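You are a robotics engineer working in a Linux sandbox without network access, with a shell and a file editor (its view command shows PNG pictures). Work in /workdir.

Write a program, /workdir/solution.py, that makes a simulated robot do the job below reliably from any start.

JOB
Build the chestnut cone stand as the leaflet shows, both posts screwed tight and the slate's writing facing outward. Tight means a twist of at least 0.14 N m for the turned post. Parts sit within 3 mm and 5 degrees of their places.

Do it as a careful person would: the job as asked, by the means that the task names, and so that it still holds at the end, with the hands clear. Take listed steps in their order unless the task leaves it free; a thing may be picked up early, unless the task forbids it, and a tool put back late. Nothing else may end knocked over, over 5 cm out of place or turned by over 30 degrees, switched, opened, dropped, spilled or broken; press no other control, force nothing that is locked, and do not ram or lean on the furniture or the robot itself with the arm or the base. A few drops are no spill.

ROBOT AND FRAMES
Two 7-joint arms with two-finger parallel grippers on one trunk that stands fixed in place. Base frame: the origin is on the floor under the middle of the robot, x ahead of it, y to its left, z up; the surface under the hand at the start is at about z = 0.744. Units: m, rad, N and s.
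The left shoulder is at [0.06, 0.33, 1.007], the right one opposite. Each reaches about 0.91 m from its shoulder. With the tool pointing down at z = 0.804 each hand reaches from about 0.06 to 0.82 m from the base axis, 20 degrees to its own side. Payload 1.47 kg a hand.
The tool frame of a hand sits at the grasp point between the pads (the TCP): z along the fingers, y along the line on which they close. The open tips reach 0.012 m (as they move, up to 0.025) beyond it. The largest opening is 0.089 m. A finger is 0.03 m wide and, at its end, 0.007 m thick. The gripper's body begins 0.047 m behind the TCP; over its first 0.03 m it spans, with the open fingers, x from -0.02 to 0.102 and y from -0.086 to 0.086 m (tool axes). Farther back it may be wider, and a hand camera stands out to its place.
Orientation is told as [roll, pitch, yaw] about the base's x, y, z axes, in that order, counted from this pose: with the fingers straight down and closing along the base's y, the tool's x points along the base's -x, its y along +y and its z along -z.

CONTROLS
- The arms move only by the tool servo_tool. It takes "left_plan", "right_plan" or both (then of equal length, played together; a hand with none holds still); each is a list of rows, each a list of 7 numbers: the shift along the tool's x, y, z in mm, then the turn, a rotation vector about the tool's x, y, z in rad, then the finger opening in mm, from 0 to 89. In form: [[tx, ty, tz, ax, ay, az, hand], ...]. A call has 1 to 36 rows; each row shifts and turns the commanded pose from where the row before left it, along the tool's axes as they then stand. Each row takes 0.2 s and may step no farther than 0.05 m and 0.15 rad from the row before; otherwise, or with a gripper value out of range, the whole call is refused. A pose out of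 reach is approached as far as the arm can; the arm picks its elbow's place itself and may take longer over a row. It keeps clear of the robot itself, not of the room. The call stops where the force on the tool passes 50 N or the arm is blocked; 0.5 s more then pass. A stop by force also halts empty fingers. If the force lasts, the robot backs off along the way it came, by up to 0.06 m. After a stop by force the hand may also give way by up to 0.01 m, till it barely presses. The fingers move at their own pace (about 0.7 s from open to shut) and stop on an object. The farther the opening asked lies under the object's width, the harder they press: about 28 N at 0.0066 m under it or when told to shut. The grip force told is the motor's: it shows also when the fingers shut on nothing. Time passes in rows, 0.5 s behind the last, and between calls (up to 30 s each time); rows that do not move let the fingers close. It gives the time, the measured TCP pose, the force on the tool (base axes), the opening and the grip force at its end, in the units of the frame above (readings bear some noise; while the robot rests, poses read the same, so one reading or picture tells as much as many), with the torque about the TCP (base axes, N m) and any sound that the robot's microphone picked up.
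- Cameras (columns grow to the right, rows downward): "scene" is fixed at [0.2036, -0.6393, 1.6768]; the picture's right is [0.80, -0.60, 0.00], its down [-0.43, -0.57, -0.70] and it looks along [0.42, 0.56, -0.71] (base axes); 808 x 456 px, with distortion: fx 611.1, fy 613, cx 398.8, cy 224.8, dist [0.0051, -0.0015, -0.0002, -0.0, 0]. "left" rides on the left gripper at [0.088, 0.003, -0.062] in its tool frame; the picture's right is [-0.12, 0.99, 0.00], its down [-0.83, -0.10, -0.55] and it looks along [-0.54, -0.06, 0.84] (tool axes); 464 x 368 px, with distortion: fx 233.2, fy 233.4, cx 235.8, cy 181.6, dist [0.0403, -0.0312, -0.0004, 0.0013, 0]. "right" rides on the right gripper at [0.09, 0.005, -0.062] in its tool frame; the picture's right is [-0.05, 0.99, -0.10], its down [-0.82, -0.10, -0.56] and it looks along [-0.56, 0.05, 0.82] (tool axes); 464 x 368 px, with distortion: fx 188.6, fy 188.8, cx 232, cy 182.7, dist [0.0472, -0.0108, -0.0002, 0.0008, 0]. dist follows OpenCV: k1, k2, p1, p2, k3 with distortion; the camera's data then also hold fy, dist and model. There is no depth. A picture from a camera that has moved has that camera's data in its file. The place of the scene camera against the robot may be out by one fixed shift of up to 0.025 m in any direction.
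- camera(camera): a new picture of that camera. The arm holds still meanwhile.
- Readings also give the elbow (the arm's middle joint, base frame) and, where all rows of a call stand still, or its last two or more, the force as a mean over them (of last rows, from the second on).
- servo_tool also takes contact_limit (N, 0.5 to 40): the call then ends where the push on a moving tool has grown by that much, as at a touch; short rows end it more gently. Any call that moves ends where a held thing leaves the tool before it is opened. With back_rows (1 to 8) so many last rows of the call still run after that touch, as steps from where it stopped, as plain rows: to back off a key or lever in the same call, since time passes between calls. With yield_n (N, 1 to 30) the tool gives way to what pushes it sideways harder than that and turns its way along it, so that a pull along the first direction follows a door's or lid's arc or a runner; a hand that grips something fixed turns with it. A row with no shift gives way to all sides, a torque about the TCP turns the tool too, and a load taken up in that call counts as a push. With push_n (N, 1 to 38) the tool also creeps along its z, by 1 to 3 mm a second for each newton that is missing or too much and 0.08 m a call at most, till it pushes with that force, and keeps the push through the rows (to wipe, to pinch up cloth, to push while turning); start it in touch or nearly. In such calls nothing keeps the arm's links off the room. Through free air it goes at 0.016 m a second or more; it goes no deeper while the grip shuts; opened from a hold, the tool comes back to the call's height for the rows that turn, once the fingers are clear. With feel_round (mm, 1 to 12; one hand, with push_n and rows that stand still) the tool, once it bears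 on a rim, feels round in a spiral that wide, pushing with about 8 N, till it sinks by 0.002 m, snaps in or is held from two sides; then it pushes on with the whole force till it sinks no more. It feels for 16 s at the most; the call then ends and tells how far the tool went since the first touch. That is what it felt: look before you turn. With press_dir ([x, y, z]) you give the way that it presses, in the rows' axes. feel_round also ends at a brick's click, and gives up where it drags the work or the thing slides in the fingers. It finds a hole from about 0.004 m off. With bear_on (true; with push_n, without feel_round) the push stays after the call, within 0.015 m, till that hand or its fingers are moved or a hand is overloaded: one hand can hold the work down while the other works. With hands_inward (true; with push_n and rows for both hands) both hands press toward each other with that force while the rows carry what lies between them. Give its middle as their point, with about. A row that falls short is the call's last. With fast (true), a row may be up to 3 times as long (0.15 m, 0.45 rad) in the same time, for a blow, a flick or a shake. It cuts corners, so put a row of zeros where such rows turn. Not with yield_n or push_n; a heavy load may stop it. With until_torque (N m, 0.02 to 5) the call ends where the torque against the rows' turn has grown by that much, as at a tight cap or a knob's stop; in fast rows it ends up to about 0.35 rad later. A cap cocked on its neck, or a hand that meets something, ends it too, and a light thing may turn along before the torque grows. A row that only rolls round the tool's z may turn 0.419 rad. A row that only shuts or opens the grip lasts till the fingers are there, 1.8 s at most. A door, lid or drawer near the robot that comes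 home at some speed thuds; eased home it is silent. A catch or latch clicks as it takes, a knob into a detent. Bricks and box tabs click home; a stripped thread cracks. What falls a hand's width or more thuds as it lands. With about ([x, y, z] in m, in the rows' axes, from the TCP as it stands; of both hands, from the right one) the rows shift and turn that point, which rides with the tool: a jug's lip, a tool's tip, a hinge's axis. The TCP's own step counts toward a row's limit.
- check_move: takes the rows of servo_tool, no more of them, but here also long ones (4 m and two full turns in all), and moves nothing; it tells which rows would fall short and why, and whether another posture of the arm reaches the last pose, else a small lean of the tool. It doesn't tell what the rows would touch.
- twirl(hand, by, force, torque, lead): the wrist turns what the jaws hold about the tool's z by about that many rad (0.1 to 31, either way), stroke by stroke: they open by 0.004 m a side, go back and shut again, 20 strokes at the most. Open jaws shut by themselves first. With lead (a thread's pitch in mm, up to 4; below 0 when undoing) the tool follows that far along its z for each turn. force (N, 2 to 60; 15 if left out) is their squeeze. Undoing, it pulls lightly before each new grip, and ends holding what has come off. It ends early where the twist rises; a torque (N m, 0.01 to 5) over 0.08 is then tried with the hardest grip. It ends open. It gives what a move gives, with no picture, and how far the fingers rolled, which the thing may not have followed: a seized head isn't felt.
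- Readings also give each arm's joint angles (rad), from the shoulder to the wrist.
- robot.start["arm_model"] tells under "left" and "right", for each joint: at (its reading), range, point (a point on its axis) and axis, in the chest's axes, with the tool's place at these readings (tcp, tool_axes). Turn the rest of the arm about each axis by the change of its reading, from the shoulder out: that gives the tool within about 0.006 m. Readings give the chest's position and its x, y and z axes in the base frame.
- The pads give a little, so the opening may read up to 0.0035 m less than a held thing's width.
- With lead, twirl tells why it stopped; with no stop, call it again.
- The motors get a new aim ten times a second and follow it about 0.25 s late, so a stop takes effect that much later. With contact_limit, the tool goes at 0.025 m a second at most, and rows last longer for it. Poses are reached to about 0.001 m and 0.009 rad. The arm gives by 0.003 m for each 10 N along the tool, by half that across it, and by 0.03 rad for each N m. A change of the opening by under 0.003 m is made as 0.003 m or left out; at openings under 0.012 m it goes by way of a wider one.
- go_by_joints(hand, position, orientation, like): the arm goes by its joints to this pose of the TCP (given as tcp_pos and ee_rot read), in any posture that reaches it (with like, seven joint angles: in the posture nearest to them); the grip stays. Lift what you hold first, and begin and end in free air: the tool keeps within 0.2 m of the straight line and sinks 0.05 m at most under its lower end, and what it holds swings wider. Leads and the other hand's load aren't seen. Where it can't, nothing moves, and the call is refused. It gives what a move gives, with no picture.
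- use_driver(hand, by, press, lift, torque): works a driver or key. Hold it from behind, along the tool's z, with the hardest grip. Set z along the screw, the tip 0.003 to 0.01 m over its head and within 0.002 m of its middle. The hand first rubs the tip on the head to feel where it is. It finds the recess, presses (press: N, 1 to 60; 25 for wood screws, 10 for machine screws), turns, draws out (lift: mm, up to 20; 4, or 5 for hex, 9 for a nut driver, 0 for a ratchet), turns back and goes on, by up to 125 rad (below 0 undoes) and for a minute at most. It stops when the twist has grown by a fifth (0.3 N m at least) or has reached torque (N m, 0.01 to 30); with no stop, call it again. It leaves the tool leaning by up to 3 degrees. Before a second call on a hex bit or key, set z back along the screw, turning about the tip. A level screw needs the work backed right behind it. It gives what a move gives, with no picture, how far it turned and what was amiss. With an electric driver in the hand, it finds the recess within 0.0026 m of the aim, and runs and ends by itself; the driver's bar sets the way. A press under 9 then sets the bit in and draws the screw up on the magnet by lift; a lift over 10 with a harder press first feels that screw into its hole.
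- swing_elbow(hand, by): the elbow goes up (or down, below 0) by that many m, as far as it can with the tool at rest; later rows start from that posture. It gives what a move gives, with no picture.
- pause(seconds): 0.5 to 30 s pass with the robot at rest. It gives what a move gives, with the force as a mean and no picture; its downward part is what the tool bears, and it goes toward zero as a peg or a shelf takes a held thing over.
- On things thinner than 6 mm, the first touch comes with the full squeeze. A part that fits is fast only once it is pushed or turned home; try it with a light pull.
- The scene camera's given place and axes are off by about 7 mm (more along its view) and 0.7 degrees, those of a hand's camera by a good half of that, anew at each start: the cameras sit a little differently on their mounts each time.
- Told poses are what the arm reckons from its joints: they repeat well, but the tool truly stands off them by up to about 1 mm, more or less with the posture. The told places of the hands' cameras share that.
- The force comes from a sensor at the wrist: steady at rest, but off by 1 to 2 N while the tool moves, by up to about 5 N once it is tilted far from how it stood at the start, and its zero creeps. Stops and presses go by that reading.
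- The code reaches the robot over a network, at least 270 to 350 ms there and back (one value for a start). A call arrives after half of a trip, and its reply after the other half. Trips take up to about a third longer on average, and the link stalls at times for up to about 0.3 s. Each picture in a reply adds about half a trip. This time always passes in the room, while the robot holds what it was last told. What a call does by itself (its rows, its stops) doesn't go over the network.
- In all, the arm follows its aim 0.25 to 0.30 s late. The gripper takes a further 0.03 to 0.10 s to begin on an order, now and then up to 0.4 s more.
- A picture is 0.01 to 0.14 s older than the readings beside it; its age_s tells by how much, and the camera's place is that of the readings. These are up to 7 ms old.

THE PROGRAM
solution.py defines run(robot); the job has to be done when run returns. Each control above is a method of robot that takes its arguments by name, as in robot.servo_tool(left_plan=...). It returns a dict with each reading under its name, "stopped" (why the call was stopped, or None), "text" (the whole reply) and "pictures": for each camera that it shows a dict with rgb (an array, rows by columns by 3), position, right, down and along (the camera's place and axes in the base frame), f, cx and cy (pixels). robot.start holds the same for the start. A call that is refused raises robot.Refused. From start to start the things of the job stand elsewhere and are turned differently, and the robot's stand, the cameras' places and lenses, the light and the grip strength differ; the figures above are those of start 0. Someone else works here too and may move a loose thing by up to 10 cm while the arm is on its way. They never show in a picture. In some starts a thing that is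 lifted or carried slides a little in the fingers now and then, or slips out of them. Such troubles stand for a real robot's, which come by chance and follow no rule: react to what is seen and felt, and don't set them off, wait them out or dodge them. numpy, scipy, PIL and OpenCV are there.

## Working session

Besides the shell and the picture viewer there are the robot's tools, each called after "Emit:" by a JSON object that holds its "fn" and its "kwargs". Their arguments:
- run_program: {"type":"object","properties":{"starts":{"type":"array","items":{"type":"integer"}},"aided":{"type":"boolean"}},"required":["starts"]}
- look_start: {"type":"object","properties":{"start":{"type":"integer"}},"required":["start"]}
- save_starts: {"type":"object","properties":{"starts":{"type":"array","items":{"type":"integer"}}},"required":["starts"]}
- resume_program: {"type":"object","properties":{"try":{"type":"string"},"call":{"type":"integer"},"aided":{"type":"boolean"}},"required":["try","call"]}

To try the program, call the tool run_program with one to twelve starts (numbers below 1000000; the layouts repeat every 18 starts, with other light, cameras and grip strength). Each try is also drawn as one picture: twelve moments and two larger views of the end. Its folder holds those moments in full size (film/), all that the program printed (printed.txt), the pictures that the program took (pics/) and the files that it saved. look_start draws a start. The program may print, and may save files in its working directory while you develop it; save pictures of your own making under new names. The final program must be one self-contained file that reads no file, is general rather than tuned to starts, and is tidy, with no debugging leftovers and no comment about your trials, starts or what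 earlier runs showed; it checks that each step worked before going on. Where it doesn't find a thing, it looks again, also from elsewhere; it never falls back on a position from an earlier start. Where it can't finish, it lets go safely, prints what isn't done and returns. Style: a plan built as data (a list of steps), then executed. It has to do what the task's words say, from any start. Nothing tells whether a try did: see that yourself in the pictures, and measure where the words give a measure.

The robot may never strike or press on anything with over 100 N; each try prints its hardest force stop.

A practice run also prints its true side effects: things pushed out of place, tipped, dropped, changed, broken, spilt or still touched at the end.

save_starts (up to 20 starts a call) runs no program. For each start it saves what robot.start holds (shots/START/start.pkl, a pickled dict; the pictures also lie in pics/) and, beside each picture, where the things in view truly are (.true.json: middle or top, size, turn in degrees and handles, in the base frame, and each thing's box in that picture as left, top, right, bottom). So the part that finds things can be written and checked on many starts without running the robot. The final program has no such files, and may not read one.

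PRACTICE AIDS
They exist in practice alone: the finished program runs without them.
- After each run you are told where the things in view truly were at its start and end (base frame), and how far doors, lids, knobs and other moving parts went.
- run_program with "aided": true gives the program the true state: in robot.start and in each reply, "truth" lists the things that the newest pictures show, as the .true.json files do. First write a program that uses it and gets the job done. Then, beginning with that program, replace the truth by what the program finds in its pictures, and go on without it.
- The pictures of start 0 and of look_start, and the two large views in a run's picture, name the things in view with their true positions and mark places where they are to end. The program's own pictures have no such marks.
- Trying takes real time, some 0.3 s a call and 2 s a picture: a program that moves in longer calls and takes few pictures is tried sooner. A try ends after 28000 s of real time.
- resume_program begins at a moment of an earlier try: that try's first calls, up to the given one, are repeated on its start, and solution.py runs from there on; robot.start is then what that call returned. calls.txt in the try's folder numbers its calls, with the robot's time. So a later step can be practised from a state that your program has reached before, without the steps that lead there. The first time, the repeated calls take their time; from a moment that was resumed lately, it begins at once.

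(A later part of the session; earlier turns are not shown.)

```bash
cd /workdir && cat src/d_arm.py src/e_scene.py
```

```text
# ---------------------------------------------------------------- moving an arm

BACK = shift(z=-55)  # from letting go back to where the fingers are clear
JOINT_WEIGHT = np.array([1.0, 1.0, 0.8, 0.8, 0.5, 0.5, 0.3])


def travel(a, b):
    return norm((a - b) * JOINT_WEIGHT, axis=-1)


def fill_in(way, step):
    """Postures along the straight pieces of a way, its start left out."""
    pieces = [np.linspace(a, b, int(travel(a, b) / step) + 2)[1:] for a, b in zip(way, way[1:])]
    return np.vstack(pieces)


def slowly(poses):
    """Short steps through these poses, the first left out."""
    return np.concatenate([line(a, b, 15, 0.06) for a, b in zip(poses, poses[1:])])


class Link:
    """The robot, with its newest readings."""

    def __init__(self, robot):
        self.robot, self.reading = robot, robot.start

    def call(self, control, **arguments):
        try:
            reply = getattr(self.robot, control)(**arguments)
        except self.robot.Refused as refusal:
            raise Setback(f'{control} was refused: {refusal}') from refusal
        self.reading = {**self.reading, **reply}
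        return reply


class Arm(Kinematics):
    """One arm: its readings, its ways round the obstacles, and what it holds."""

    def __init__(self, name, side, link, scene):
        super().__init__(side)
        self.name, self.link, self.scene = name, link, scene
        self.home = np.array([-0.75, -0.35, 0.0, 1.95, 0.0, 1.35, 0.0])
        self.camera = Camera(link.reading['pictures'][name], self.pose)
        self.opening = OPEN
        self.aim = self.pose  # the commanded pose, from which the servo's rows go on
        self.held = self.hold = None  # the thing in the fingers, and its pose in the tool frame
        self.source = None  # the target that would put that thing back
        self.claim = []  # postures that it is about to go through
        self.way_back = []  # postures by which it leaves, when it has come near the other hand to watch
        self.shunned = []  # postures that it could not get to

    def read(self, key):
        return np.array(self.link.reading[f'{self.name}_{key}'], float)

    @property
    def pose(self):
        return frame(Rotation.from_euler('xyz', self.read('ee_rot')).as_matrix(), 1000 * self.read('tcp_pos')) @ DOWN

    @property
    def joints(self):
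        return self.read('joint angles')

    @property
    def width(self):
        return 1000 * float(self.read('gripper_width'))

    @property
    def squeeze(self):
        return float(self.read('finger_force'))

    # -- planning

    def tool_balls(self, width=None, load=None):
        """The hand's balls, with those of a load (a thing and its pose in the tool frame)."""
        balls = hand_balls(self.width if width is None else width)
        thing, hold = load or (self.held, self.hold)
        if thing:
            own = thing.balls * thing.scale
            balls = np.vstack([balls, np.c_[place(hold, own[:, :3]), own[:, 3]]])
        return balls

    def body(self, joints, balls):
        centres, radii = self.link_balls(joints)
        return np.concatenate([centres, place(self.tool(joints), balls[:, :3])], -2), np.r_[radii, balls[:, 3]]

    def distance(self, points):
        balls = self.tool_balls() if len(self.claim) else hand_balls(self.width)
        centres, radii = self.body(np.array([self.joints, *self.claim]), balls)
        nearest = [(cdist(points.reshape(-1, 3), each) - radii).min(1) for each in centres]
        return np.min(nearest, 0).reshape(points.shape[:-1]) - 15

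    @property
    def other(self):
        return next(arm for arm in self.scene.arms if arm is not self)

    def obstacles(self, *besides):
        """The things to keep clear of. The other arm counts only with a load; without one it is parked first."""
        things = [thing for thing in self.scene.things if thing not in (self.held, *besides)]
        return things + [self.other] * bool(self.other.held)

    def clearance(self, joints, balls, obstacles):
        """How near the arm comes to the obstacles and, from its wrist on, to the room."""
        centres, radii = self.body(joints, balls)
        return np.minimum(gap(obstacles, centres, radii), gap([self.scene.room], centres[..., 5:, :], radii[5:]))

    def posture(self, pose, near):
        """The cost and the joint angles of an easy posture for a pose, not far from a given one."""
        joints = self.postures(pose)
        if not len(joints):
            return np.inf, None
        cost = awkwardness(joints) + 0.3 * travel(joints, near)
        cost += sum(4 * np.exp(-(travel(joints, bad) / 0.3) ** 2) for bad in self.shunned)
        return cost.min(), joints[cost.argmin()]

    def servo_path(self, joints, poses):
        """The postures along these poses, or None if the servo would come near a limit or fall short."""
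        path = self.track(joints, poses)
        low, high = np.minimum(JOINT_LOW, joints - 0.02), np.maximum(JOINT_HIGH, joints + 0.02)
        return path if path is not None and (path > low).all() and (path < high).all() else None

    def routes(self, start, goal, balls, obstacles, tries=120):
        """Yields lists of postures between which straight joint moves lead from start to goal in free air."""
        ends = self.clearance(np.array([start, goal]), balls, obstacles) - 2
        chance = np.random.default_rng(0)
        for attempt in range(tries):
            rise = (0.08 * attempt if attempt < 7 else chance.uniform(0.1, 0.6)) * np.array([0, -1, 0, 0, 0, 0.6, 0])
            spread = np.clip(0.01 * (attempt - 6), 0, 0.3)
            shares = [0.05, 0.95] if attempt < 7 else np.sort(chance.beta(0.5, 0.5, (2, 7)), 0)
            vias = [np.clip(start + share * (goal - start) + rise + chance.normal(0, spread, 7),
                            JOINT_LOW + 0.15, JOINT_HIGH - 0.15) for share in shares]
            way = [start, *vias, goal] if attempt else [start, goal]
            path = fill_in(way, 0.025)
            margin = np.minimum(ends[0] + 80 * travel(path, start), ends[1] + 80 * travel(path, goal))
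            if all((self.clearance(path[part], balls, obstacles) > np.minimum(margin[part], 30)).all()
                   for part in (slice(None, None, 5), slice(None))):
                yield way

    def poses_along(self, way):
        poses = [self.tool(way[0])]
        for pose in self.tool(fill_in(way, 0.05)):
            poses.extend(line(poses[-1], pose, 40.0, 0.13))
        return np.array(poses[1:])

    def carriage(self, start, goal, balls, obstacles, onward):
        """Poses by which the servo brings a load to a posture, and its postures along the onward poses; or None."""
        for way in islice(self.routes(start, goal, balls, obstacles, 60), 4):
            poses = self.poses_along(way)
            path = self.servo_path(start, np.concatenate([poses, onward]))
            if path is not None and gap(obstacles, *self.link_balls(path)).min() > 0:
                return poses, path[len(poses):]
        return None

    def skim(self, road):
        """The poses of a road, raised into one arch that just clears the obstacles."""
        balls, lifts, road = self.tool_balls(), np.arange(0, 260, 20), road.copy()
        centres = place(road, balls[:, :3]) + lifts[:, None, None, None] * UP
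        room = gap(self.obstacles() + [self.scene.room], centres, balls[:, 3])
        heights = ndimage.maximum_filter1d(road[:, Z, 3] + lifts[(room >= np.minimum(room.max(0), 18)).argmax(0)], 3)
        road[:, Z, 3] = np.minimum(np.maximum.accumulate(heights), np.maximum.accumulate(heights[::-1])[::-1])
        return road

    def low_road(self, poses, onward):
        """The same carry made straight across the table and no higher than need be, if the servo can do that."""
        shares, twist = np.linspace(0, 1, len(poses)), twist_of(inv(self.aim) @ poses[-1])
        direct = self.aim @ nudge(np.outer(shares, twist))
        other_way_round = turn(Z, -2 * pi * np.sign(self.aim[Z, :3] @ twist[3:]) * shares) @ direct
        for turning in (poses, direct, other_way_round):
            road = slowly([self.aim, *self.skim(frame(turning[:, :3, :3], direct[:, :3, 3])), poses[-1]])
            path = self.servo_path(self.joints, np.concatenate([road, self.tool(onward)]))
            if path is not None and gap(self.obstacles(), *self.link_balls(path)).min() > 0:
                return road, path[len(road):]
        return poses, onward

    # -- moving

    def command(self, control, **arguments):
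        """Calls a control that moves the arm; tells why it stopped early, if it did."""
        stopped = self.link.call(control, **arguments)['stopped']
        if stopped or control != 'servo_tool':
            self.aim = self.pose
        for _ in range(2):
            if self.held and self.held.soft and self.squeeze < 6:
                self.opening -= 3
                self.link.call('servo_tool', **self.rows(np.zeros((1, 6))))
        if self.held and (self.squeeze < 1.5 or self.width < 2):
            lost, self.held = self.held, None
            self.scene.things.remove(lost)
            raise Setback(f'the {lost.name} slipped out of the fingers')
        return stopped

    def rows(self, twists):
        return {f'{self.name}_plan': np.c_[twists, np.full(len(twists), self.opening)].tolist()}

    def follow(self, poses, **options):
        """Takes the tool through the poses, a row for each. The grip on a soft thing is checked more often."""
        count = 18 if self.held and self.held.soft else 36
        for first in range(0, len(poses), count):
            chunk = np.concatenate([self.aim[None], poses[first:first + count]])
            self.aim = chunk[-1]
            if stopped := self.command('servo_tool', **self.rows(twist_of(inv(chunk[:-1]) @ chunk[1:])), **options):
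                return stopped
        return None

    def sweep(self, poses):
        """Takes the tool through poses in free air."""
        stopped = self.follow(poses)
        if stopped or apart(self.pose, poses[-1])[0] > 6:
            self.aim = self.pose
            self.shunned.append(self.joints)
            raise Setback(f'the {self.name} hand did not get through: {stopped or "it fell short"}')

    def move(self, pose, step=20.0):
        self.sweep(line(self.aim, pose, step))

    def withdraw(self, step=10.0):
        """Draws the hand back along its fingers, as far as the arm reaches."""
        self.follow(line(self.aim, self.aim @ BACK, step))
        self.aim = self.pose

    def touch(self, pose, force=3.0, step=3.0):
        """A slow straight move that ends at a touch; tells whether it touched."""
        return bool(self.follow(line(self.aim, pose, step), contact_limit=force))

    def feel_in(self):
        """Feels round until the held thing sinks into its seat; if it does not, lifts it off again."""
        sank = 'sank' in (self.command('servo_tool', **self.rows(np.zeros((3, 6))), push_n=8.0, feel_round=6.0) or '')
        if not sank:
            self.follow(line(self.aim, self.aim @ shift(z=-14), 4))
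            self.aim = self.pose
        return sank

    def grip(self, opening):
        before, self.opening = self.opening, float(np.clip(opening, 0, OPEN))
        if self.opening != before:
            self.follow(self.aim[None])

    def way_to(self, goal):
        return next(self.routes(self.joints, goal, self.tool_balls(), self.obstacles() + [self.other]), None)

    def back_out(self):
        """Takes the hand farther back and up if it stands in a tight corner; tells whether it did."""
        balls, obstacles, ways = self.tool_balls(), self.obstacles() + [self.other], []
        now = self.clearance(self.joints, balls, obstacles)
        for back, up in product((0, 30, 60), (0, 60, 120)) if now < 60 else []:
            poses = line(self.aim, shift(z=up) @ self.aim @ shift(z=-back), 12)
            path = self.servo_path(self.joints, poses)
            if path is not None and (room := self.clearance(path, balls, obstacles)).min() > min(now - 1, 10):
                ways.append((room[-1] - now + up / 5, poses))
        gain, poses = max(ways, key=lambda way: way[0], default=(0, None))
        if gain > 10:
            self.sweep(poses)
        return gain > 10

    def go(self, goal):
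        """Goes round the obstacles to a posture, with the hand empty."""
        self.scene.part_arms()
        if not (way := self.way_to(goal) or self.back_out() and self.way_to(goal)):
            raise Setback(f'there is no free way for the {self.name} arm')
        self.claim = []
        try:
            for joints in fill_in(way, 1.2):
                self.way_back += [self.joints] * bool(self.other.held)
                self.go_straight(joints)
        except Setback:
            self.shunned.append(goal)
            raise

    def go_straight(self, joints):
        """A move by the joints or, where the robot refuses that, by the servo along the same way."""
        pose = self.tool(joints)
        orientation = Rotation.from_matrix((pose @ DOWN)[:3, :3]).as_euler('xyz')
        try:
            stopped = self.command('go_by_joints', hand=self.name, position=(pose[:3, 3] / 1000).tolist(),
                                   orientation=orientation.tolist(), like=joints.tolist())
        except Setback:
            return self.sweep(self.poses_along([self.joints, joints]))
        if stopped:
            raise Setback(f'the {self.name} arm was stopped: {stopped}')
        self.aim = pose

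    @property
    def parked(self):
        return apart(self.pose, self.tool(self.home))[0] < 20

    def park(self):
        self.scene.part_arms()
        if self.held or self.parked:
            return
        if not (self.other.held or self.other.parked or self.way_to(self.home)):
            with suppress(Setback):
                self.other.go(self.other.home)
        self.go(self.home)
        self.way_back = []

    def look(self):
        picture = self.link.call('camera', camera=self.name)['pictures'][self.name]
        bodies = [arm.body(arm.joints, hand_balls(arm.width)) for arm in self.scene.arms]
        return View(picture, self.camera, *map(np.concatenate, zip(*bodies)))


# ---------------------------------------------------------------- knowing where things are

class Scene:
    """The arms, the room and the things, and the ways to look at them."""

    def __init__(self, robot):
        link = Link(robot)
        self.arms = [Arm('left', 1, link, self), Arm('right', -1, link, self)]
        self.room, self.foot, self.things = Room(), Foot(1.0), []
        self.looked_over = False

    def all(self, kind):
        return [thing for thing in self.things if isinstance(thing, kind)]

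    def besides(self, thing):
        return [other for other in self.things if other is not thing]

    def loose(self, kind):
        return [thing for thing in self.all(kind) if thing.base is not self.foot]

    def fitted(self, kind):
        return [thing for thing in self.all(kind) if thing.base is self.foot]

    def free_seats(self, kind):
        return [seat for seat in kind.seats if not any(thing.seat is seat for thing in self.fitted(kind))]

    def seat_pose(self, seat):
        return self.foot.pose @ self.foot.sized(seat)

    def part_arms(self):
        for arm in self.arms:
            while arm.way_back:
                arm.go_straight(arm.way_back.pop())

    def viewpoints(self, arm, target, distance, directions, rolls):
        """Postures that show the target from these directions (cost, azimuth, slant), the cheapest first."""
        found = []
        for (cost, azimuth, slant), roll in product(directions, rolls):
            eye = shift(*target) @ turn(Z, azimuth) @ turn(Y, slant) @ turn(Z, roll - azimuth) @ shift(z=distance)
            effort, joints = arm.posture(eye @ DOWN @ inv(arm.camera.gaze), arm.joints)
            if joints is not None:
                found.append((cost + effort, joints))
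        room = arm.clearance(np.reshape([joints for _, joints in found], (-1, 7)), hand_balls(OPEN), arm.obstacles())
        return sorted((option for option, free in zip(found, room) if free > 25), key=lambda option: option[0])

    def take_up(self, options):
        """Sends a hand to the first of the viewpoints (arm, posture) that it can get to; gives that arm or None."""
        for arm, joints in options:
            with suppress(Setback):
                arm.other.park()
                arm.go(joints)
                arm.grip(OPEN)
                return arm
        return None

    def face(self, thing, sides, slant, distance=230, lower=0):
        """Points a free hand's camera at a thing, from as near to one of the sides and the slant as it gets."""
        target = thing.centre - lower * UP
        wishes = unit(np.array(sides) * [1, 1, 0]) * np.sin(slant) + UP * np.cos(slant)
        angles = np.vstack([[0, 0], grid(circle(12), [0.3, 0.55, 0.8, 1.05])])
        rays = (spin(Z, angles[:, 0]) @ spin(Y, angles[:, 1]))[:, :, Z]
        costs, options = 4 * cdist(rays, wishes).min(1), []
        for arm in (arm for arm in self.arms if not arm.held):
            sight = target + rays[:, None] * np.arange(70, distance, 20)[:, None]
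            blocked = gap(arm.obstacles(thing, thing.base), sight, 0) < 0
            directions = np.c_[costs + 3 * blocked, angles][costs < 5]
            for extra in (0, 70):
                found = self.viewpoints(arm, target, distance + extra, directions, circle(8))
                options += [(cost + extra / 100, arm, joints) for cost, joints in found[:6:2]]
        return self.take_up(option[1:] for option in sorted(options, key=lambda option: option[0])[:4])

    def inspect(self, thing, side, slant):
        if not (arm := self.face(thing, [side], slant)):
            raise Setback(f'no hand can get a view of the {thing.name}')
        return arm.look()

    def survey(self, spots=((490, 280), (780, 280))):
        """Pictures of the whole table from above; each hand takes the spots on its own side."""
        views = []
        for arm, (x, y) in product(self.arms, spots):
            target = (x, np.copysign(y, arm.shoulder[Y]), self.room.table)
            options = self.viewpoints(arm, target, 410, [(0, 0, 0), (3, pi, 0.3)], [-pi / 2, pi / 2])
            if self.take_up((arm, joints) for _, joints in options):
                views.append(arm.look())
        return views

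    def tour(self, arm, target, count=5):
        """Pictures of a point from poses that differ as much as the arm's reach allows."""
        options = self.viewpoints(arm, target, 280, grid([0], circle(8), [0.35, 0.7]), circle(8))
        joints = np.reshape([option[1] for option in options], (-1, 7))
        joints = joints[arm.tool(joints)[:, Z, 3] > self.room.table + 125]
        poses, novelty, chosen = arm.tool(joints), np.full(len(joints), 9.0), []
        for _ in range(min(count, len(joints))):
            best = np.argmax(novelty - awkwardness(joints))
            distance, angle = apart(poses[best], poses)
            novelty = np.minimum(novelty, angle + distance / 300)
            chosen.append(joints[best])
        chosen.sort(key=lambda posture: posture[6])
        return [arm.look() for posture in chosen if self.take_up([(arm, posture)])]

    def find_foot(self, views):
        """Finds the foot, and from it the kit's scale, the table's height and the cameras' seats."""
        self.room.front, self.room.back = table_extent(views, self.room.table)
        self.foot.pose = guesses(self.foot, np.eye(4), self.room.table, views, [], self.room.back)[0][1]
        return self.calibrate(views)

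    def calibrate(self, views):
        calibrate(self.foot, views, self.things)
        if agreement(self.foot, views, self.things)[0] < 0.7:
            return False
        self.room.table = self.foot.pose[Z, 3]
        self.room.front, self.room.back = table_extent(views, self.room.table)
        self.things = [self.foot]
        return True

    def sightings(self, thing, views):
        """Yields (merit, pose) for a thing: flat on the table, then flat on the foot, at a seat, or lying askew."""
        def merit(score, share):
            possible = thing.centre[Z] > self.room.table and self.foot.distance(thing.centre) > 0
            return score + share if share > 0.5 and possible else 0
        starts = [(0.8, self.seat_pose(seat)) for seat in self.free_seats(type(thing))]
        for level, rest in product((self.room.table, self.foot.centre[Z]), thing.rests):
            found = []
            for score, thing.pose in guesses(thing, rest, level, views, self.things, self.room.back):
                if score > 0.35:
                    starts.append((score - 0.12, thing.pose))
                    found.append((merit(score, fit(thing, views, self.things)[0]), thing.pose))
            yield from found
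            if any(sighting[0] > 1.75 for sighting in found):
                return
        for score, thing.pose in starts if thing.seats else []:
            yield merit(score, fit(thing, views, self.things, (8, 8, 8, 0.15, 0.15, 0.1))[0]), thing.pose

    def find(self, kind, views):
        """Looks for one more thing of this kind; tells whether it is there."""
        thing = kind(self.foot.scale)
        merit, thing.pose = max(self.sightings(thing, views), key=lambda found: found[0], default=(0, None))
        if merit > 1.3:
            self.things.append(thing)
        return merit > 1.3

    def find_missing(self, views):
        """Looks for whatever of the kit is not known; tells whether all of it is known now."""
        for kind, count in KIT.items():
            if kind is Slate and self.all(Holder) and not self.all(Slate):
                slate = Slate(self.foot.scale)
                slate.base, slate.seat = self.all(Holder)[0], Holder.groove
                if agreement(slate, views, self.things, 2.5)[0] > 0.35:
                    self.things.append(slate)
            while len(self.all(kind)) < count and self.find(kind, views):
                pass
        return all(len(self.all(kind)) == count for kind, count in KIT.items())

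    def learn(self):
        """Finds everything for the first time."""
        for arm in self.arms:
            arm.park()
        self.things = []
        views = self.survey()
        if not self.find_foot(views):
            views += self.survey(SECOND_LOOK)
            if not self.find_foot(views):
                raise Setback('the foot was not found')
        self.find_missing(views)
        close = [view for arm in self.arms[::-1] for view in self.tour(arm, self.foot.centre)]
        if not self.calibrate(views + close):
            self.things = []
            raise Setback('the pictures of the foot do not agree')
        self.complete(views)

    def complete(self, views):
        if not self.find_missing(views):
            self.find_missing(views + self.survey(SECOND_LOOK))

    def relearn(self):
        """Looks over the table again, and finds anew whatever is not where it was."""
        views = self.survey()
        if fit(self.foot, views, self.things)[0] < 0.6:
            self.foot.pose = guesses(self.foot, np.eye(4), self.room.table, views, [], self.room.back)[0][1]
            fit(self.foot, views, self.things)
        for thing in self.things[1:]:
            share, count = agreement(thing, views, self.things, 2.5)
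            if count > 20 and share < (0.3 if thing.base else 0.6):
                self.things.remove(thing)
        self.complete(views)

    def confirm(self, thing, views):
        """Refits a thing in close pictures, checks that its neighbours are in place, and tells how far it was off."""
        thing = thing.base or thing
        before = thing.pose
        share, count = fit(thing, views, self.things, spread=(3, 3, 0, 0, 0, 0.03))
        if count < 20 or share < 0.55:
            thing.pose = before
        if count >= 20 and share < 0.55:
            raise Setback(f'the {thing.name} is not where it was')
        for other in self.things[1:]:
            if not other.base and all(other is not arm.held for arm in self.arms):
                share, count = agreement(other, views, self.things, 5)
                if count > 35 and share < 0.3 and norm(other.centre - thing.centre) < 200:
                    raise Setback(f'the {other.name} is not where it was')
        distance, angle = apart(before, thing.pose)
        return distance + 60 * angle

    def free_spots(self, radius, thing):
        """Places on the table that leave a thing so much room."""
        spots = grid(np.arange(460, 721, 20), np.arange(-500, 501, 20), [self.room.table])
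        room = np.minimum.reduce([gap(self.besides(thing), spots[:, None], 0),
                                  spots[:, X] - 40 - np.interp(spots[:, Y], TABLE_Y, self.room.front),
                                  np.interp(spots[:, Y], TABLE_Y, self.room.back) - spots[:, X]])
        return spots[room > radius]


KIT = {Rail: 1, Holder: 1, Slate: 1, Cone: 3, Post: 2}  # besides the foot, in the order of looking for them
SECOND_LOOK = ((480, 60), (720, 60), (600, 480))
```

```bash
cd /workdir && cat src/f_handling.py
```

```text
# ---------------------------------------------------------------- grasps

# pose: of the tool, in the thing's frame; opening: on the way in and out; width: in the grip; out: how it is lifted
Grasp = namedtuple('Grasp', 'cost pose opening width out')
# pose: where the thing is let go; rise: the way from there to where it comes in from
Target = namedtuple('Target', 'cost pose rise')
Transfer = namedtuple('Transfer', 'cost arm thing grasp joints')

LIFT = 60.0
HOVER = shift(z=-75)  # from a grasp back to where the hand looks at the thing once more


def pinch(site, floor, opening, width, depths):
    """The tool pose that grips at a site (z along the fingers), as deep as the floor allows; None if too shallow."""
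    corners = place(site, grid([-FINGER_HALF_WIDTH, FINGER_HALF_WIDTH], [-1, 1], [0]) * [1, (opening + width) / 4 + 5, 1])
    depth = min((corners[:, Z].min() - floor) / max(-site[Z, Z], 1e-3), depths[1])
    return site @ shift(z=depth - tip_length(width)) if depth >= depths[0] else None


def beside_axis(thing, height):
    """A frame on a round thing's axis: x along the axis, z as far upward as it can be."""
    axis = thing.pose[:3, Z]
    across = unit(np.cross(UP + [1e-3, 0, 0], axis))
    return frame(np.c_[axis, across, np.cross(axis, across)], thing.point(0, 0, height))


def sites(origin, pitches, leans=(0,)):
    """Grip sites (pitch, lean, pose) from above a frame, with the fingers closing along its y."""
    return [(pitch, lean, origin @ turn(X, radians(lean)) @ turn(Y, radians(pitch)) @ turn(Z, flip) @ DOWN)
            for pitch, lean, flip in product(pitches, leans, (0, pi))]


def as_grasps(thing, rows, out=LIFT * UP):
    return [Grasp(cost, inv(thing.pose) @ tool, opening, width, out)
            for cost, tool, opening, width in rows if tool is not None]


def post_side_grasps(post):
    width, rows = 24 * post.scale, []
    floor = post.centre[Z] - width / 2 + 1.5
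    for height, room in product((52, 66), (22, 9)):
        for pitch, lean, site in sites(beside_axis(post, height), range(-50, 51, 10), (0, -12, 12)):
            cost = abs(pitch - 35) / 40 + abs(lean) / 8 + (height > 60) * 0.2 + (room < 20) * 0.5
            least = 4 - FINGER_HALF_WIDTH * np.tan(radians(abs(pitch))) * 0.7
            rows.append((cost, pinch(site, floor, width + room, width, (least, 18)), width + room, width))
    return as_grasps(post, rows)


def post_top_grasps(post):
    width = 24 * post.scale
    grip = post.pose @ shift(z=85 * post.scale - 14)
    return as_grasps(post, [(0, grip @ turn(Z, yaw) @ DOWN, width + 26, width) for yaw in circle(12)])


def cone_grasps(cone):
    rows, lying = [], cone.pose[Z, Z] < 0.7
    leans = (0, -10, 10, -20, 20, -28, 28, -35, 35) if lying else range(-180, 180, 20)
    for height in (140, 130, 116, 100):
        for pitch, lean, site in sites(beside_axis(cone, height), (-45, -30, -20, -10, 0, 10, 20, 35, 55), leans):
            width = 2 * cone.radius(height + FINGER_HALF_WIDTH / np.cos(radians(pitch)) / cone.scale) * cone.scale
            cost = (140 - height) / 40 + abs(pitch - 15) / 40 + lying * abs(lean) / 20
            opening = width + (7 if lying and abs(lean) > 25 else 10)
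            rows.append((cost, pinch(site, cone.pose[Z, 3] - 1, opening, width, (4, 16)), opening, width))
    return as_grasps(cone, rows, LIFT * UP if lying else 130 * cone.scale * cone.pose[:3, Z])


def rail_web_grasps(rail):
    """The fingertips' lower corners in two of the big holes: enough to slide the rail, though not to carry it."""
    rows, dip = [], 12 * rail.scale - 2.5
    for x, pitch in product((-40, 40), radians(range(-44, 45, 8))):
        steep, flat = dip * np.tan(abs(pitch)), dip / np.tan(abs(pitch))
        chord = min(steep + flat, 2 * FINGER_HALF_WIDTH / np.cos(pitch))
        width = 80 * rail.scale - np.sqrt((45.4 * rail.scale) ** 2 - chord ** 2)
        corner = frame(rail.pose[:3, :3], rail.point(x, 0, 12)) @ turn(Z, pi / 2) @ shift(z=-dip)
        tip = corner @ shift(np.sign(pitch) * (chord / 2 - steep)) @ turn(Y, pitch) @ shift(-np.sign(pitch) * FINGER_HALF_WIDTH)
        rows += [(4 * abs(pitch), tip @ shift(z=tip_length(width)) @ turn(Z, flip) @ DOWN, width + 16, width) for flip in (0, pi)]
    return as_grasps(rail, rows, 0 * UP)


def rail_grasps(rail):
    """Grips across the rail's width."""
    rows, width = [], 58 * rail.scale
    for x in range(-60, 61, 20):
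        floor = rail.point(x, 0, 0)[Z] + 1.5
        for pitch, _, site in sites(frame(rail.pose[:3, :3], rail.point(x, 0, 12)), range(-32, 33, 8)):
            rows.append((abs(pitch) / 25 + abs(x) / 35, pinch(site, floor, width, width, (-4, 12)), width + 16, width))
    return as_grasps(rail, rows)


def slate_grasps(slate):
    """Grips over the upper edge. Far from the shoulder the slate is drawn out of its holder leaning."""
    grasps, width = [], 7 * slate.scale
    for x, lean in product((0, -40, 40), (0, -6, 6, -12, 12, -18, 18, -24, 24)):
        leaning = turn(X, radians(lean))
        for pitch, _, site in sites(shift(x * slate.scale, 0, 60 * slate.scale), (0, -15, 15, -30, 30)):
            tool = pinch(site, 60 * slate.scale - 26 - abs(pitch) / 8, width, width, (0, 30))
            cost = abs(pitch) / 30 + abs(lean) / 6 + 0.2 * (x == 0)
            grasps.append(Grasp(cost, leaning @ tool, 30 + 1.7 * abs(lean), width, LIFT * (slate.pose @ leaning)[:3, Z]))
    return grasps


def slate_edge_grasps(slate):
    """Grips across a slate that lies flat, near one of its ends."""
    rows, width = [], 60 * slate.scale
    axes = slate.pose[:3, :3] @ spin(X, -np.sign(slate.pose[Z, Y]) * pi / 2)
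    for x in (-42, 42):
        middle = slate.point(x, 0, 30)
        for pitch, _, site in sites(frame(axes, middle), range(-24, 25, 8)):
            rows.append((abs(pitch) / 10, pinch(site, middle[Z] - 2.5, width, width, (-5, 3)), width + 16, width))
    return as_grasps(slate, rows)


def hold_of(thing, grasp):
    """The thing's pose in the tool frame once it is gripped; a slate takes on the lean of the fingers."""
    if isinstance(thing, Slate) and grasp.width < 20:
        out = grasp.out @ thing.pose[:3, :3]
        return inv(grasp.pose) @ turn(X, np.arctan2(-out[Y], out[Z]))
    return inv(grasp.pose)


# ---------------------------------------------------------------- planning a transfer

def cheapest(options, price, limit=150, enough=8):
    """The best result of price(*option), whose first item is a cost that is never under the option's own."""
    results = []
    for option in islice(sorted((o for o in options if o[0] < np.inf), key=lambda o: o[0]), limit):
        if len(results) == enough or any(option[0] > result[0] - 0.1 for result in results):
            break
        if result := price(*option):
            results.append(result)
    return min(results, key=lambda result: result[0], default=None)


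def crowding(arm, thing, pose, tools, opening):
    """A cost for how near the hand comes at these tool poses to other things; endless if it would touch one."""
    balls = hand_balls(opening)
    centres, radii = place(tools, balls[:, :3]), balls[:, 3]
    own = thing.distance(place(thing.pose @ inv(pose), centres)) - radii
    room = gap(arm.scene.besides(thing), centres, radii).min()
    if min(room, own.min(), gap([arm.scene.room], centres, radii).min()) < 1:
        return np.inf
    return max(10 - room, 0) ** 2 / 40


def plan_placing(arm, thing, hold, opening, start, targets):
    """The best target with its cost, the poses that carry a thing to above it and the postures from there on."""
    def price(cost, target, joints):
        tool = target.pose @ inv(hold)
        above = shift(*target.rise) @ tool
        inward = np.concatenate([line(above, tool, 10), line(tool, tool @ BACK, 10)])
        cost += crowding(arm, thing, target.pose, inward[-7:], opening)
        balls = hand_balls(opening)
        if cost == np.inf or gap(obstacles, place(inward, balls[:, :3]), balls[:, 3]).min() < 1:
            return None
        path = arm.servo_path(joints, line(tool, above, 30))
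        if path is None or arm.clearance(joints, balls, obstacles) < 1:
            return None
        carriage = arm.carriage(start, path[-1], arm.tool_balls(opening, (thing, hold)), obstacles, inward[::2])
        return carriage and (cost + max(awkwardness(carriage[1]).max() - awkwardness(joints), 0), target, *carriage)
    obstacles, options = arm.scene.besides(thing), []
    for target in targets:
        effort, joints = arm.posture(target.pose @ inv(hold), start)
        options.append((target.cost + effort, target, joints))
    return cheapest(options, price)


def plan_picking(arm, thing, grasp, joints):
    """The extra cost of a grasp and the postures before it and after lifting, or None if it cannot be made."""
    tool = thing.pose @ grasp.pose
    cost = crowding(arm, thing, thing.pose, line(tool @ HOVER, tool, 8), grasp.opening)
    if cost == np.inf or arm.clearance(joints, hand_balls(grasp.opening), arm.obstacles()) < 1:
        return None
    paths = [arm.servo_path(joints, line(tool, end, 40)) for end in (tool @ HOVER, shift(*grasp.out) @ tool)]
    return None if any(path is None for path in paths) else (cost, paths[0][-1], paths[1][-1])


def reachable(arms, things, grasps_of):
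    """Options (cost, arm, thing, grasp, posture) for all the grasps that an arm can reach."""
    options = []
    for thing in things:
        for grasp, arm in product(grasps_of(thing), arms):
            effort, joints = arm.posture(thing.pose @ grasp.pose, arm.joints)
            if joints is not None:
                options.append((grasp.cost + effort, arm, thing, grasp, joints))
    return options


def plan_transfer(arms, things, grasps_of, targets):
    """The best way to take one of the things so that it can be put at one of the targets, or None."""
    def price(cost, arm, thing, grasp, joints):
        picking = plan_picking(arm, thing, grasp, joints)
        placing = picking and plan_placing(
            arm, thing, hold_of(thing, grasp), release_opening(thing, grasp.width), picking[2], targets)
        return placing and Transfer(cost + picking[0] + max(placing[0] - 1, 0), arm, thing, grasp, picking[1])
    return cheapest(reachable(arms, things, grasps_of), price, 400)


def release_opening(thing, width):
    return width + {Post: 20, Rail: 12, Cone: 8, Slate: 6}[type(thing)]


# ---------------------------------------------------------------- taking and putting

def grasp_firmly(arm, thing, width):
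    """Shuts the fingers on a thing; on a soft one step by step, until they press with about 10 N."""
    if thing.soft:
        arm.grip(width + 1)
        while arm.squeeze < 7.5 and arm.opening > width - 16:
            arm.grip(arm.opening - (max((10 - arm.squeeze) / 2.2, 3) if arm.squeeze > 1 else 3.5))
    else:
        arm.grip(width - 16)
    if arm.squeeze < 4 or arm.width < 2 or not -12 < arm.width - width < 5:
        raise Setback(f'the fingers did not close on the {thing.name}')


def reach_for(scene, plan):
    """Puts the open fingers round a thing as plan() says, after a last look from close by; gives the transfer."""
    for _ in range(3):
        transfer = plan()
        if not transfer:
            return None
        _, arm, thing, grasp, joints = transfer
        arm.other.park()
        arm.grip(min(arm.opening, grasp.opening))
        arm.go(joints)
        arm.grip(grasp.opening)
        if scene.confirm(thing, [arm.look()]) < 5:
            break
    tool = thing.pose @ grasp.pose
    arm.move(tool @ shift(z=-55))
    if arm.touch(tool, force=5, step=4) and apart(arm.pose, tool)[0] > 4:
        raise Setback(f'the fingers met something on their way to the {thing.name}')
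    return transfer


def take(scene, plan):
    """Takes a thing as plan() says; gives the arm that holds it, or None if there is no plan."""
    if not (transfer := reach_for(scene, plan)):
        return None
    _, arm, thing, grasp, _ = transfer
    tool = thing.pose @ grasp.pose
    grasp_firmly(arm, thing, grasp.width)
    drift = (inv(tool) @ arm.pose)[:3, 3] * [1, 0, 1]
    arm.held, arm.hold = thing, shift(*-drift) @ hold_of(thing, grasp)
    thing.pose = source = arm.pose @ arm.hold
    if arm.other.held:
        arm.way_back, source = [], shift(z=scene.room.table - source[Z, 3]) @ source
        let_go(arm.other)
    arm.source = Target(0, source, grasp.out)
    arm.move(shift(*grasp.out) @ tool, step=8)
    return arm


def check_hold(scene, arm, views):
    """Sees how the thing lies in the fingers now: it may have slid, most likely downward, or swung between the pads."""
    thing, tool = arm.held, arm.pose
    thing.pose = known = tool @ arm.hold
    before, count = agreement(thing, views, scene.things)
    pads = tool @ turn(Y, np.arctan2(tool[Z, X], tool[Z, Z]))  # between the pads, with z upward
    slips = grid(range(-20, 21, 4), [0], range(-30, 21, 2), [0], 0.1 * np.sinh(np.linspace(-2.6, 2.6, 17)), [0])
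    doubt = np.sqrt(abs(slips)) @ [3, 0, 0.5, 0, 22, 0] + 0.1 * np.maximum(slips[:, Z], 0)
    poses = pads @ nudge(slips) @ inv(pads) @ known
    best = np.argmax(support(thing, poses, views) - doubt)
    thing.pose = poses[best]
    spread = thing.play_in_hand + (slips[best] != 0) * np.array([2, 0, 1, 0, 0.03, 0])
    after, _ = fit(thing, views, scene.things, spread, pads, (5, 3, 2))
    if count > 10 and after > max(before - 0.03, 0.45):
        arm.hold = inv(tool) @ thing.pose
    else:
        thing.pose = known


def bring(arm, targets):
    """Carries the held thing slowly to above the best of the targets, and gives that target."""
    arm.other.park()
    placing = plan_placing(arm, arm.held, arm.hold, release_opening(arm.held, arm.width), arm.joints, targets)
    if not placing:
        raise Setback(f'there is no way to bring the {arm.held.name} to its place')
    _, target, poses, onward = placing
    poses, onward = arm.low_road(slowly([arm.aim, *poses]), onward)
    arm.sweep(poses)
    arm.held.pose, arm.claim = arm.pose @ arm.hold, onward[::-3]
    return target


def lower(scene, arm, target, lookers, play, feel):
    """Lowers the held thing until it touches down at the target; where it is held up too early, looks and aims anew."""
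    def is_down():
        off = (arm.pose - home)[:3, 3]
        hand_rests = gap(arm.obstacles(), *arm.body(arm.joints, hand_balls(arm.width))) < 1.5
        return off[Z] < (30 if hand_rests else play) and norm(np.cross(off, way)) < play + 2
    on_foot, way = inv(scene.foot.pose) @ target.pose, unit(target.rise)
    for attempt in range(4):
        views = [looker.look() for looker in lookers]
        check_hold(scene, arm, views)
        scene.confirm(scene.foot, views)
        home = scene.foot.pose @ on_foot @ inv(arm.hold)
        if attempt and is_down():
            return
        raised = shift(z=7 * bool(attempt)) @ arm.aim
        above = shift(*(raised - home)[Z, 3] * way) @ home
        arm.sweep(np.concatenate([line(arm.aim, raised, 4), line(raised, above, 5, 0.05)]))
        arm.touch(shift(*-(play + 2.5) * way) @ home, arm.held.press, step=3 if attempt else 4)
        if is_down() or feel and arm.feel_in():
            return
    arm.move(shift(*target.rise) @ home, step=8)
    raise Setback(f'the {arm.held.name} does not go down into its place')


def set_down(scene, arm, targets, play, feel=False):
    """Brings the held thing to one of the targets while the other hand watches; gives the arms that see it there."""
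    target = bring(arm, targets)
    sides = [arm.pose[:3, Y], -arm.pose[:3, Y]] + [arm.pose[:3, Z]] * isinstance(arm.held, Cone)
    watcher = scene.face(arm.held, sides, 0.95, lower=0.7 * target.rise[Z])
    lookers = [arm, watcher] if watcher else [arm]
    lower(scene, arm, target, lookers, play, feel)
    return lookers


def let_go(arm):
    thing = arm.held
    thing.pose, arm.held = arm.pose @ arm.hold, None
    arm.grip(release_opening(thing, arm.width + 2))
    arm.withdraw()
    return thing


def put_down(scene, arm, targets):
    """Leaves the held thing at one of the targets, which are all at one height."""
    set_down(scene, arm, targets, play=12)
    thing = let_go(arm)
    thing.pose = shift(z=(targets[0].pose - thing.pose)[Z, 3]) @ thing.pose


def table_targets(thing, rest, spots, wish):
    """Three of the spots near a wish as targets in a rest pose; a lying thing best has its lower end away from the robot."""
    chosen = []
    for spot in sorted(spots, key=lambda spot: norm(spot[:2] - wish)):
        if len(chosen) < 3 and all(norm(spot - other) > 70 for other in chosen):
            chosen.append(spot)
    return [Target(0.2 * rank + (1 + np.cos(yaw)) * rest[X, Z], shift(*spot) @ turn(Z, yaw) @ thing.sized(rest), 45 * UP)
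            for rank, spot in enumerate(chosen) for yaw in circle(12)]


def fetch_nearer(scene, kind, grasps_of):
    """Lays a thing that cannot be brought to its place in one go where it can be gripped better."""
    for thing in sorted(scene.loose(kind), key=lambda thing: -thing.centre[X]):
        targets = table_targets(thing, kind.rests[0], scene.free_spots(110, thing), (540, 0))
        arm = take(scene, lambda: plan_transfer(scene.arms, [thing], grasps_of, targets))
        if arm:
            return put_down(scene, arm, targets)
    raise Setback(f'no {kind.name} can be gripped' if scene.loose(kind) else f'no {kind.name} was found')
```

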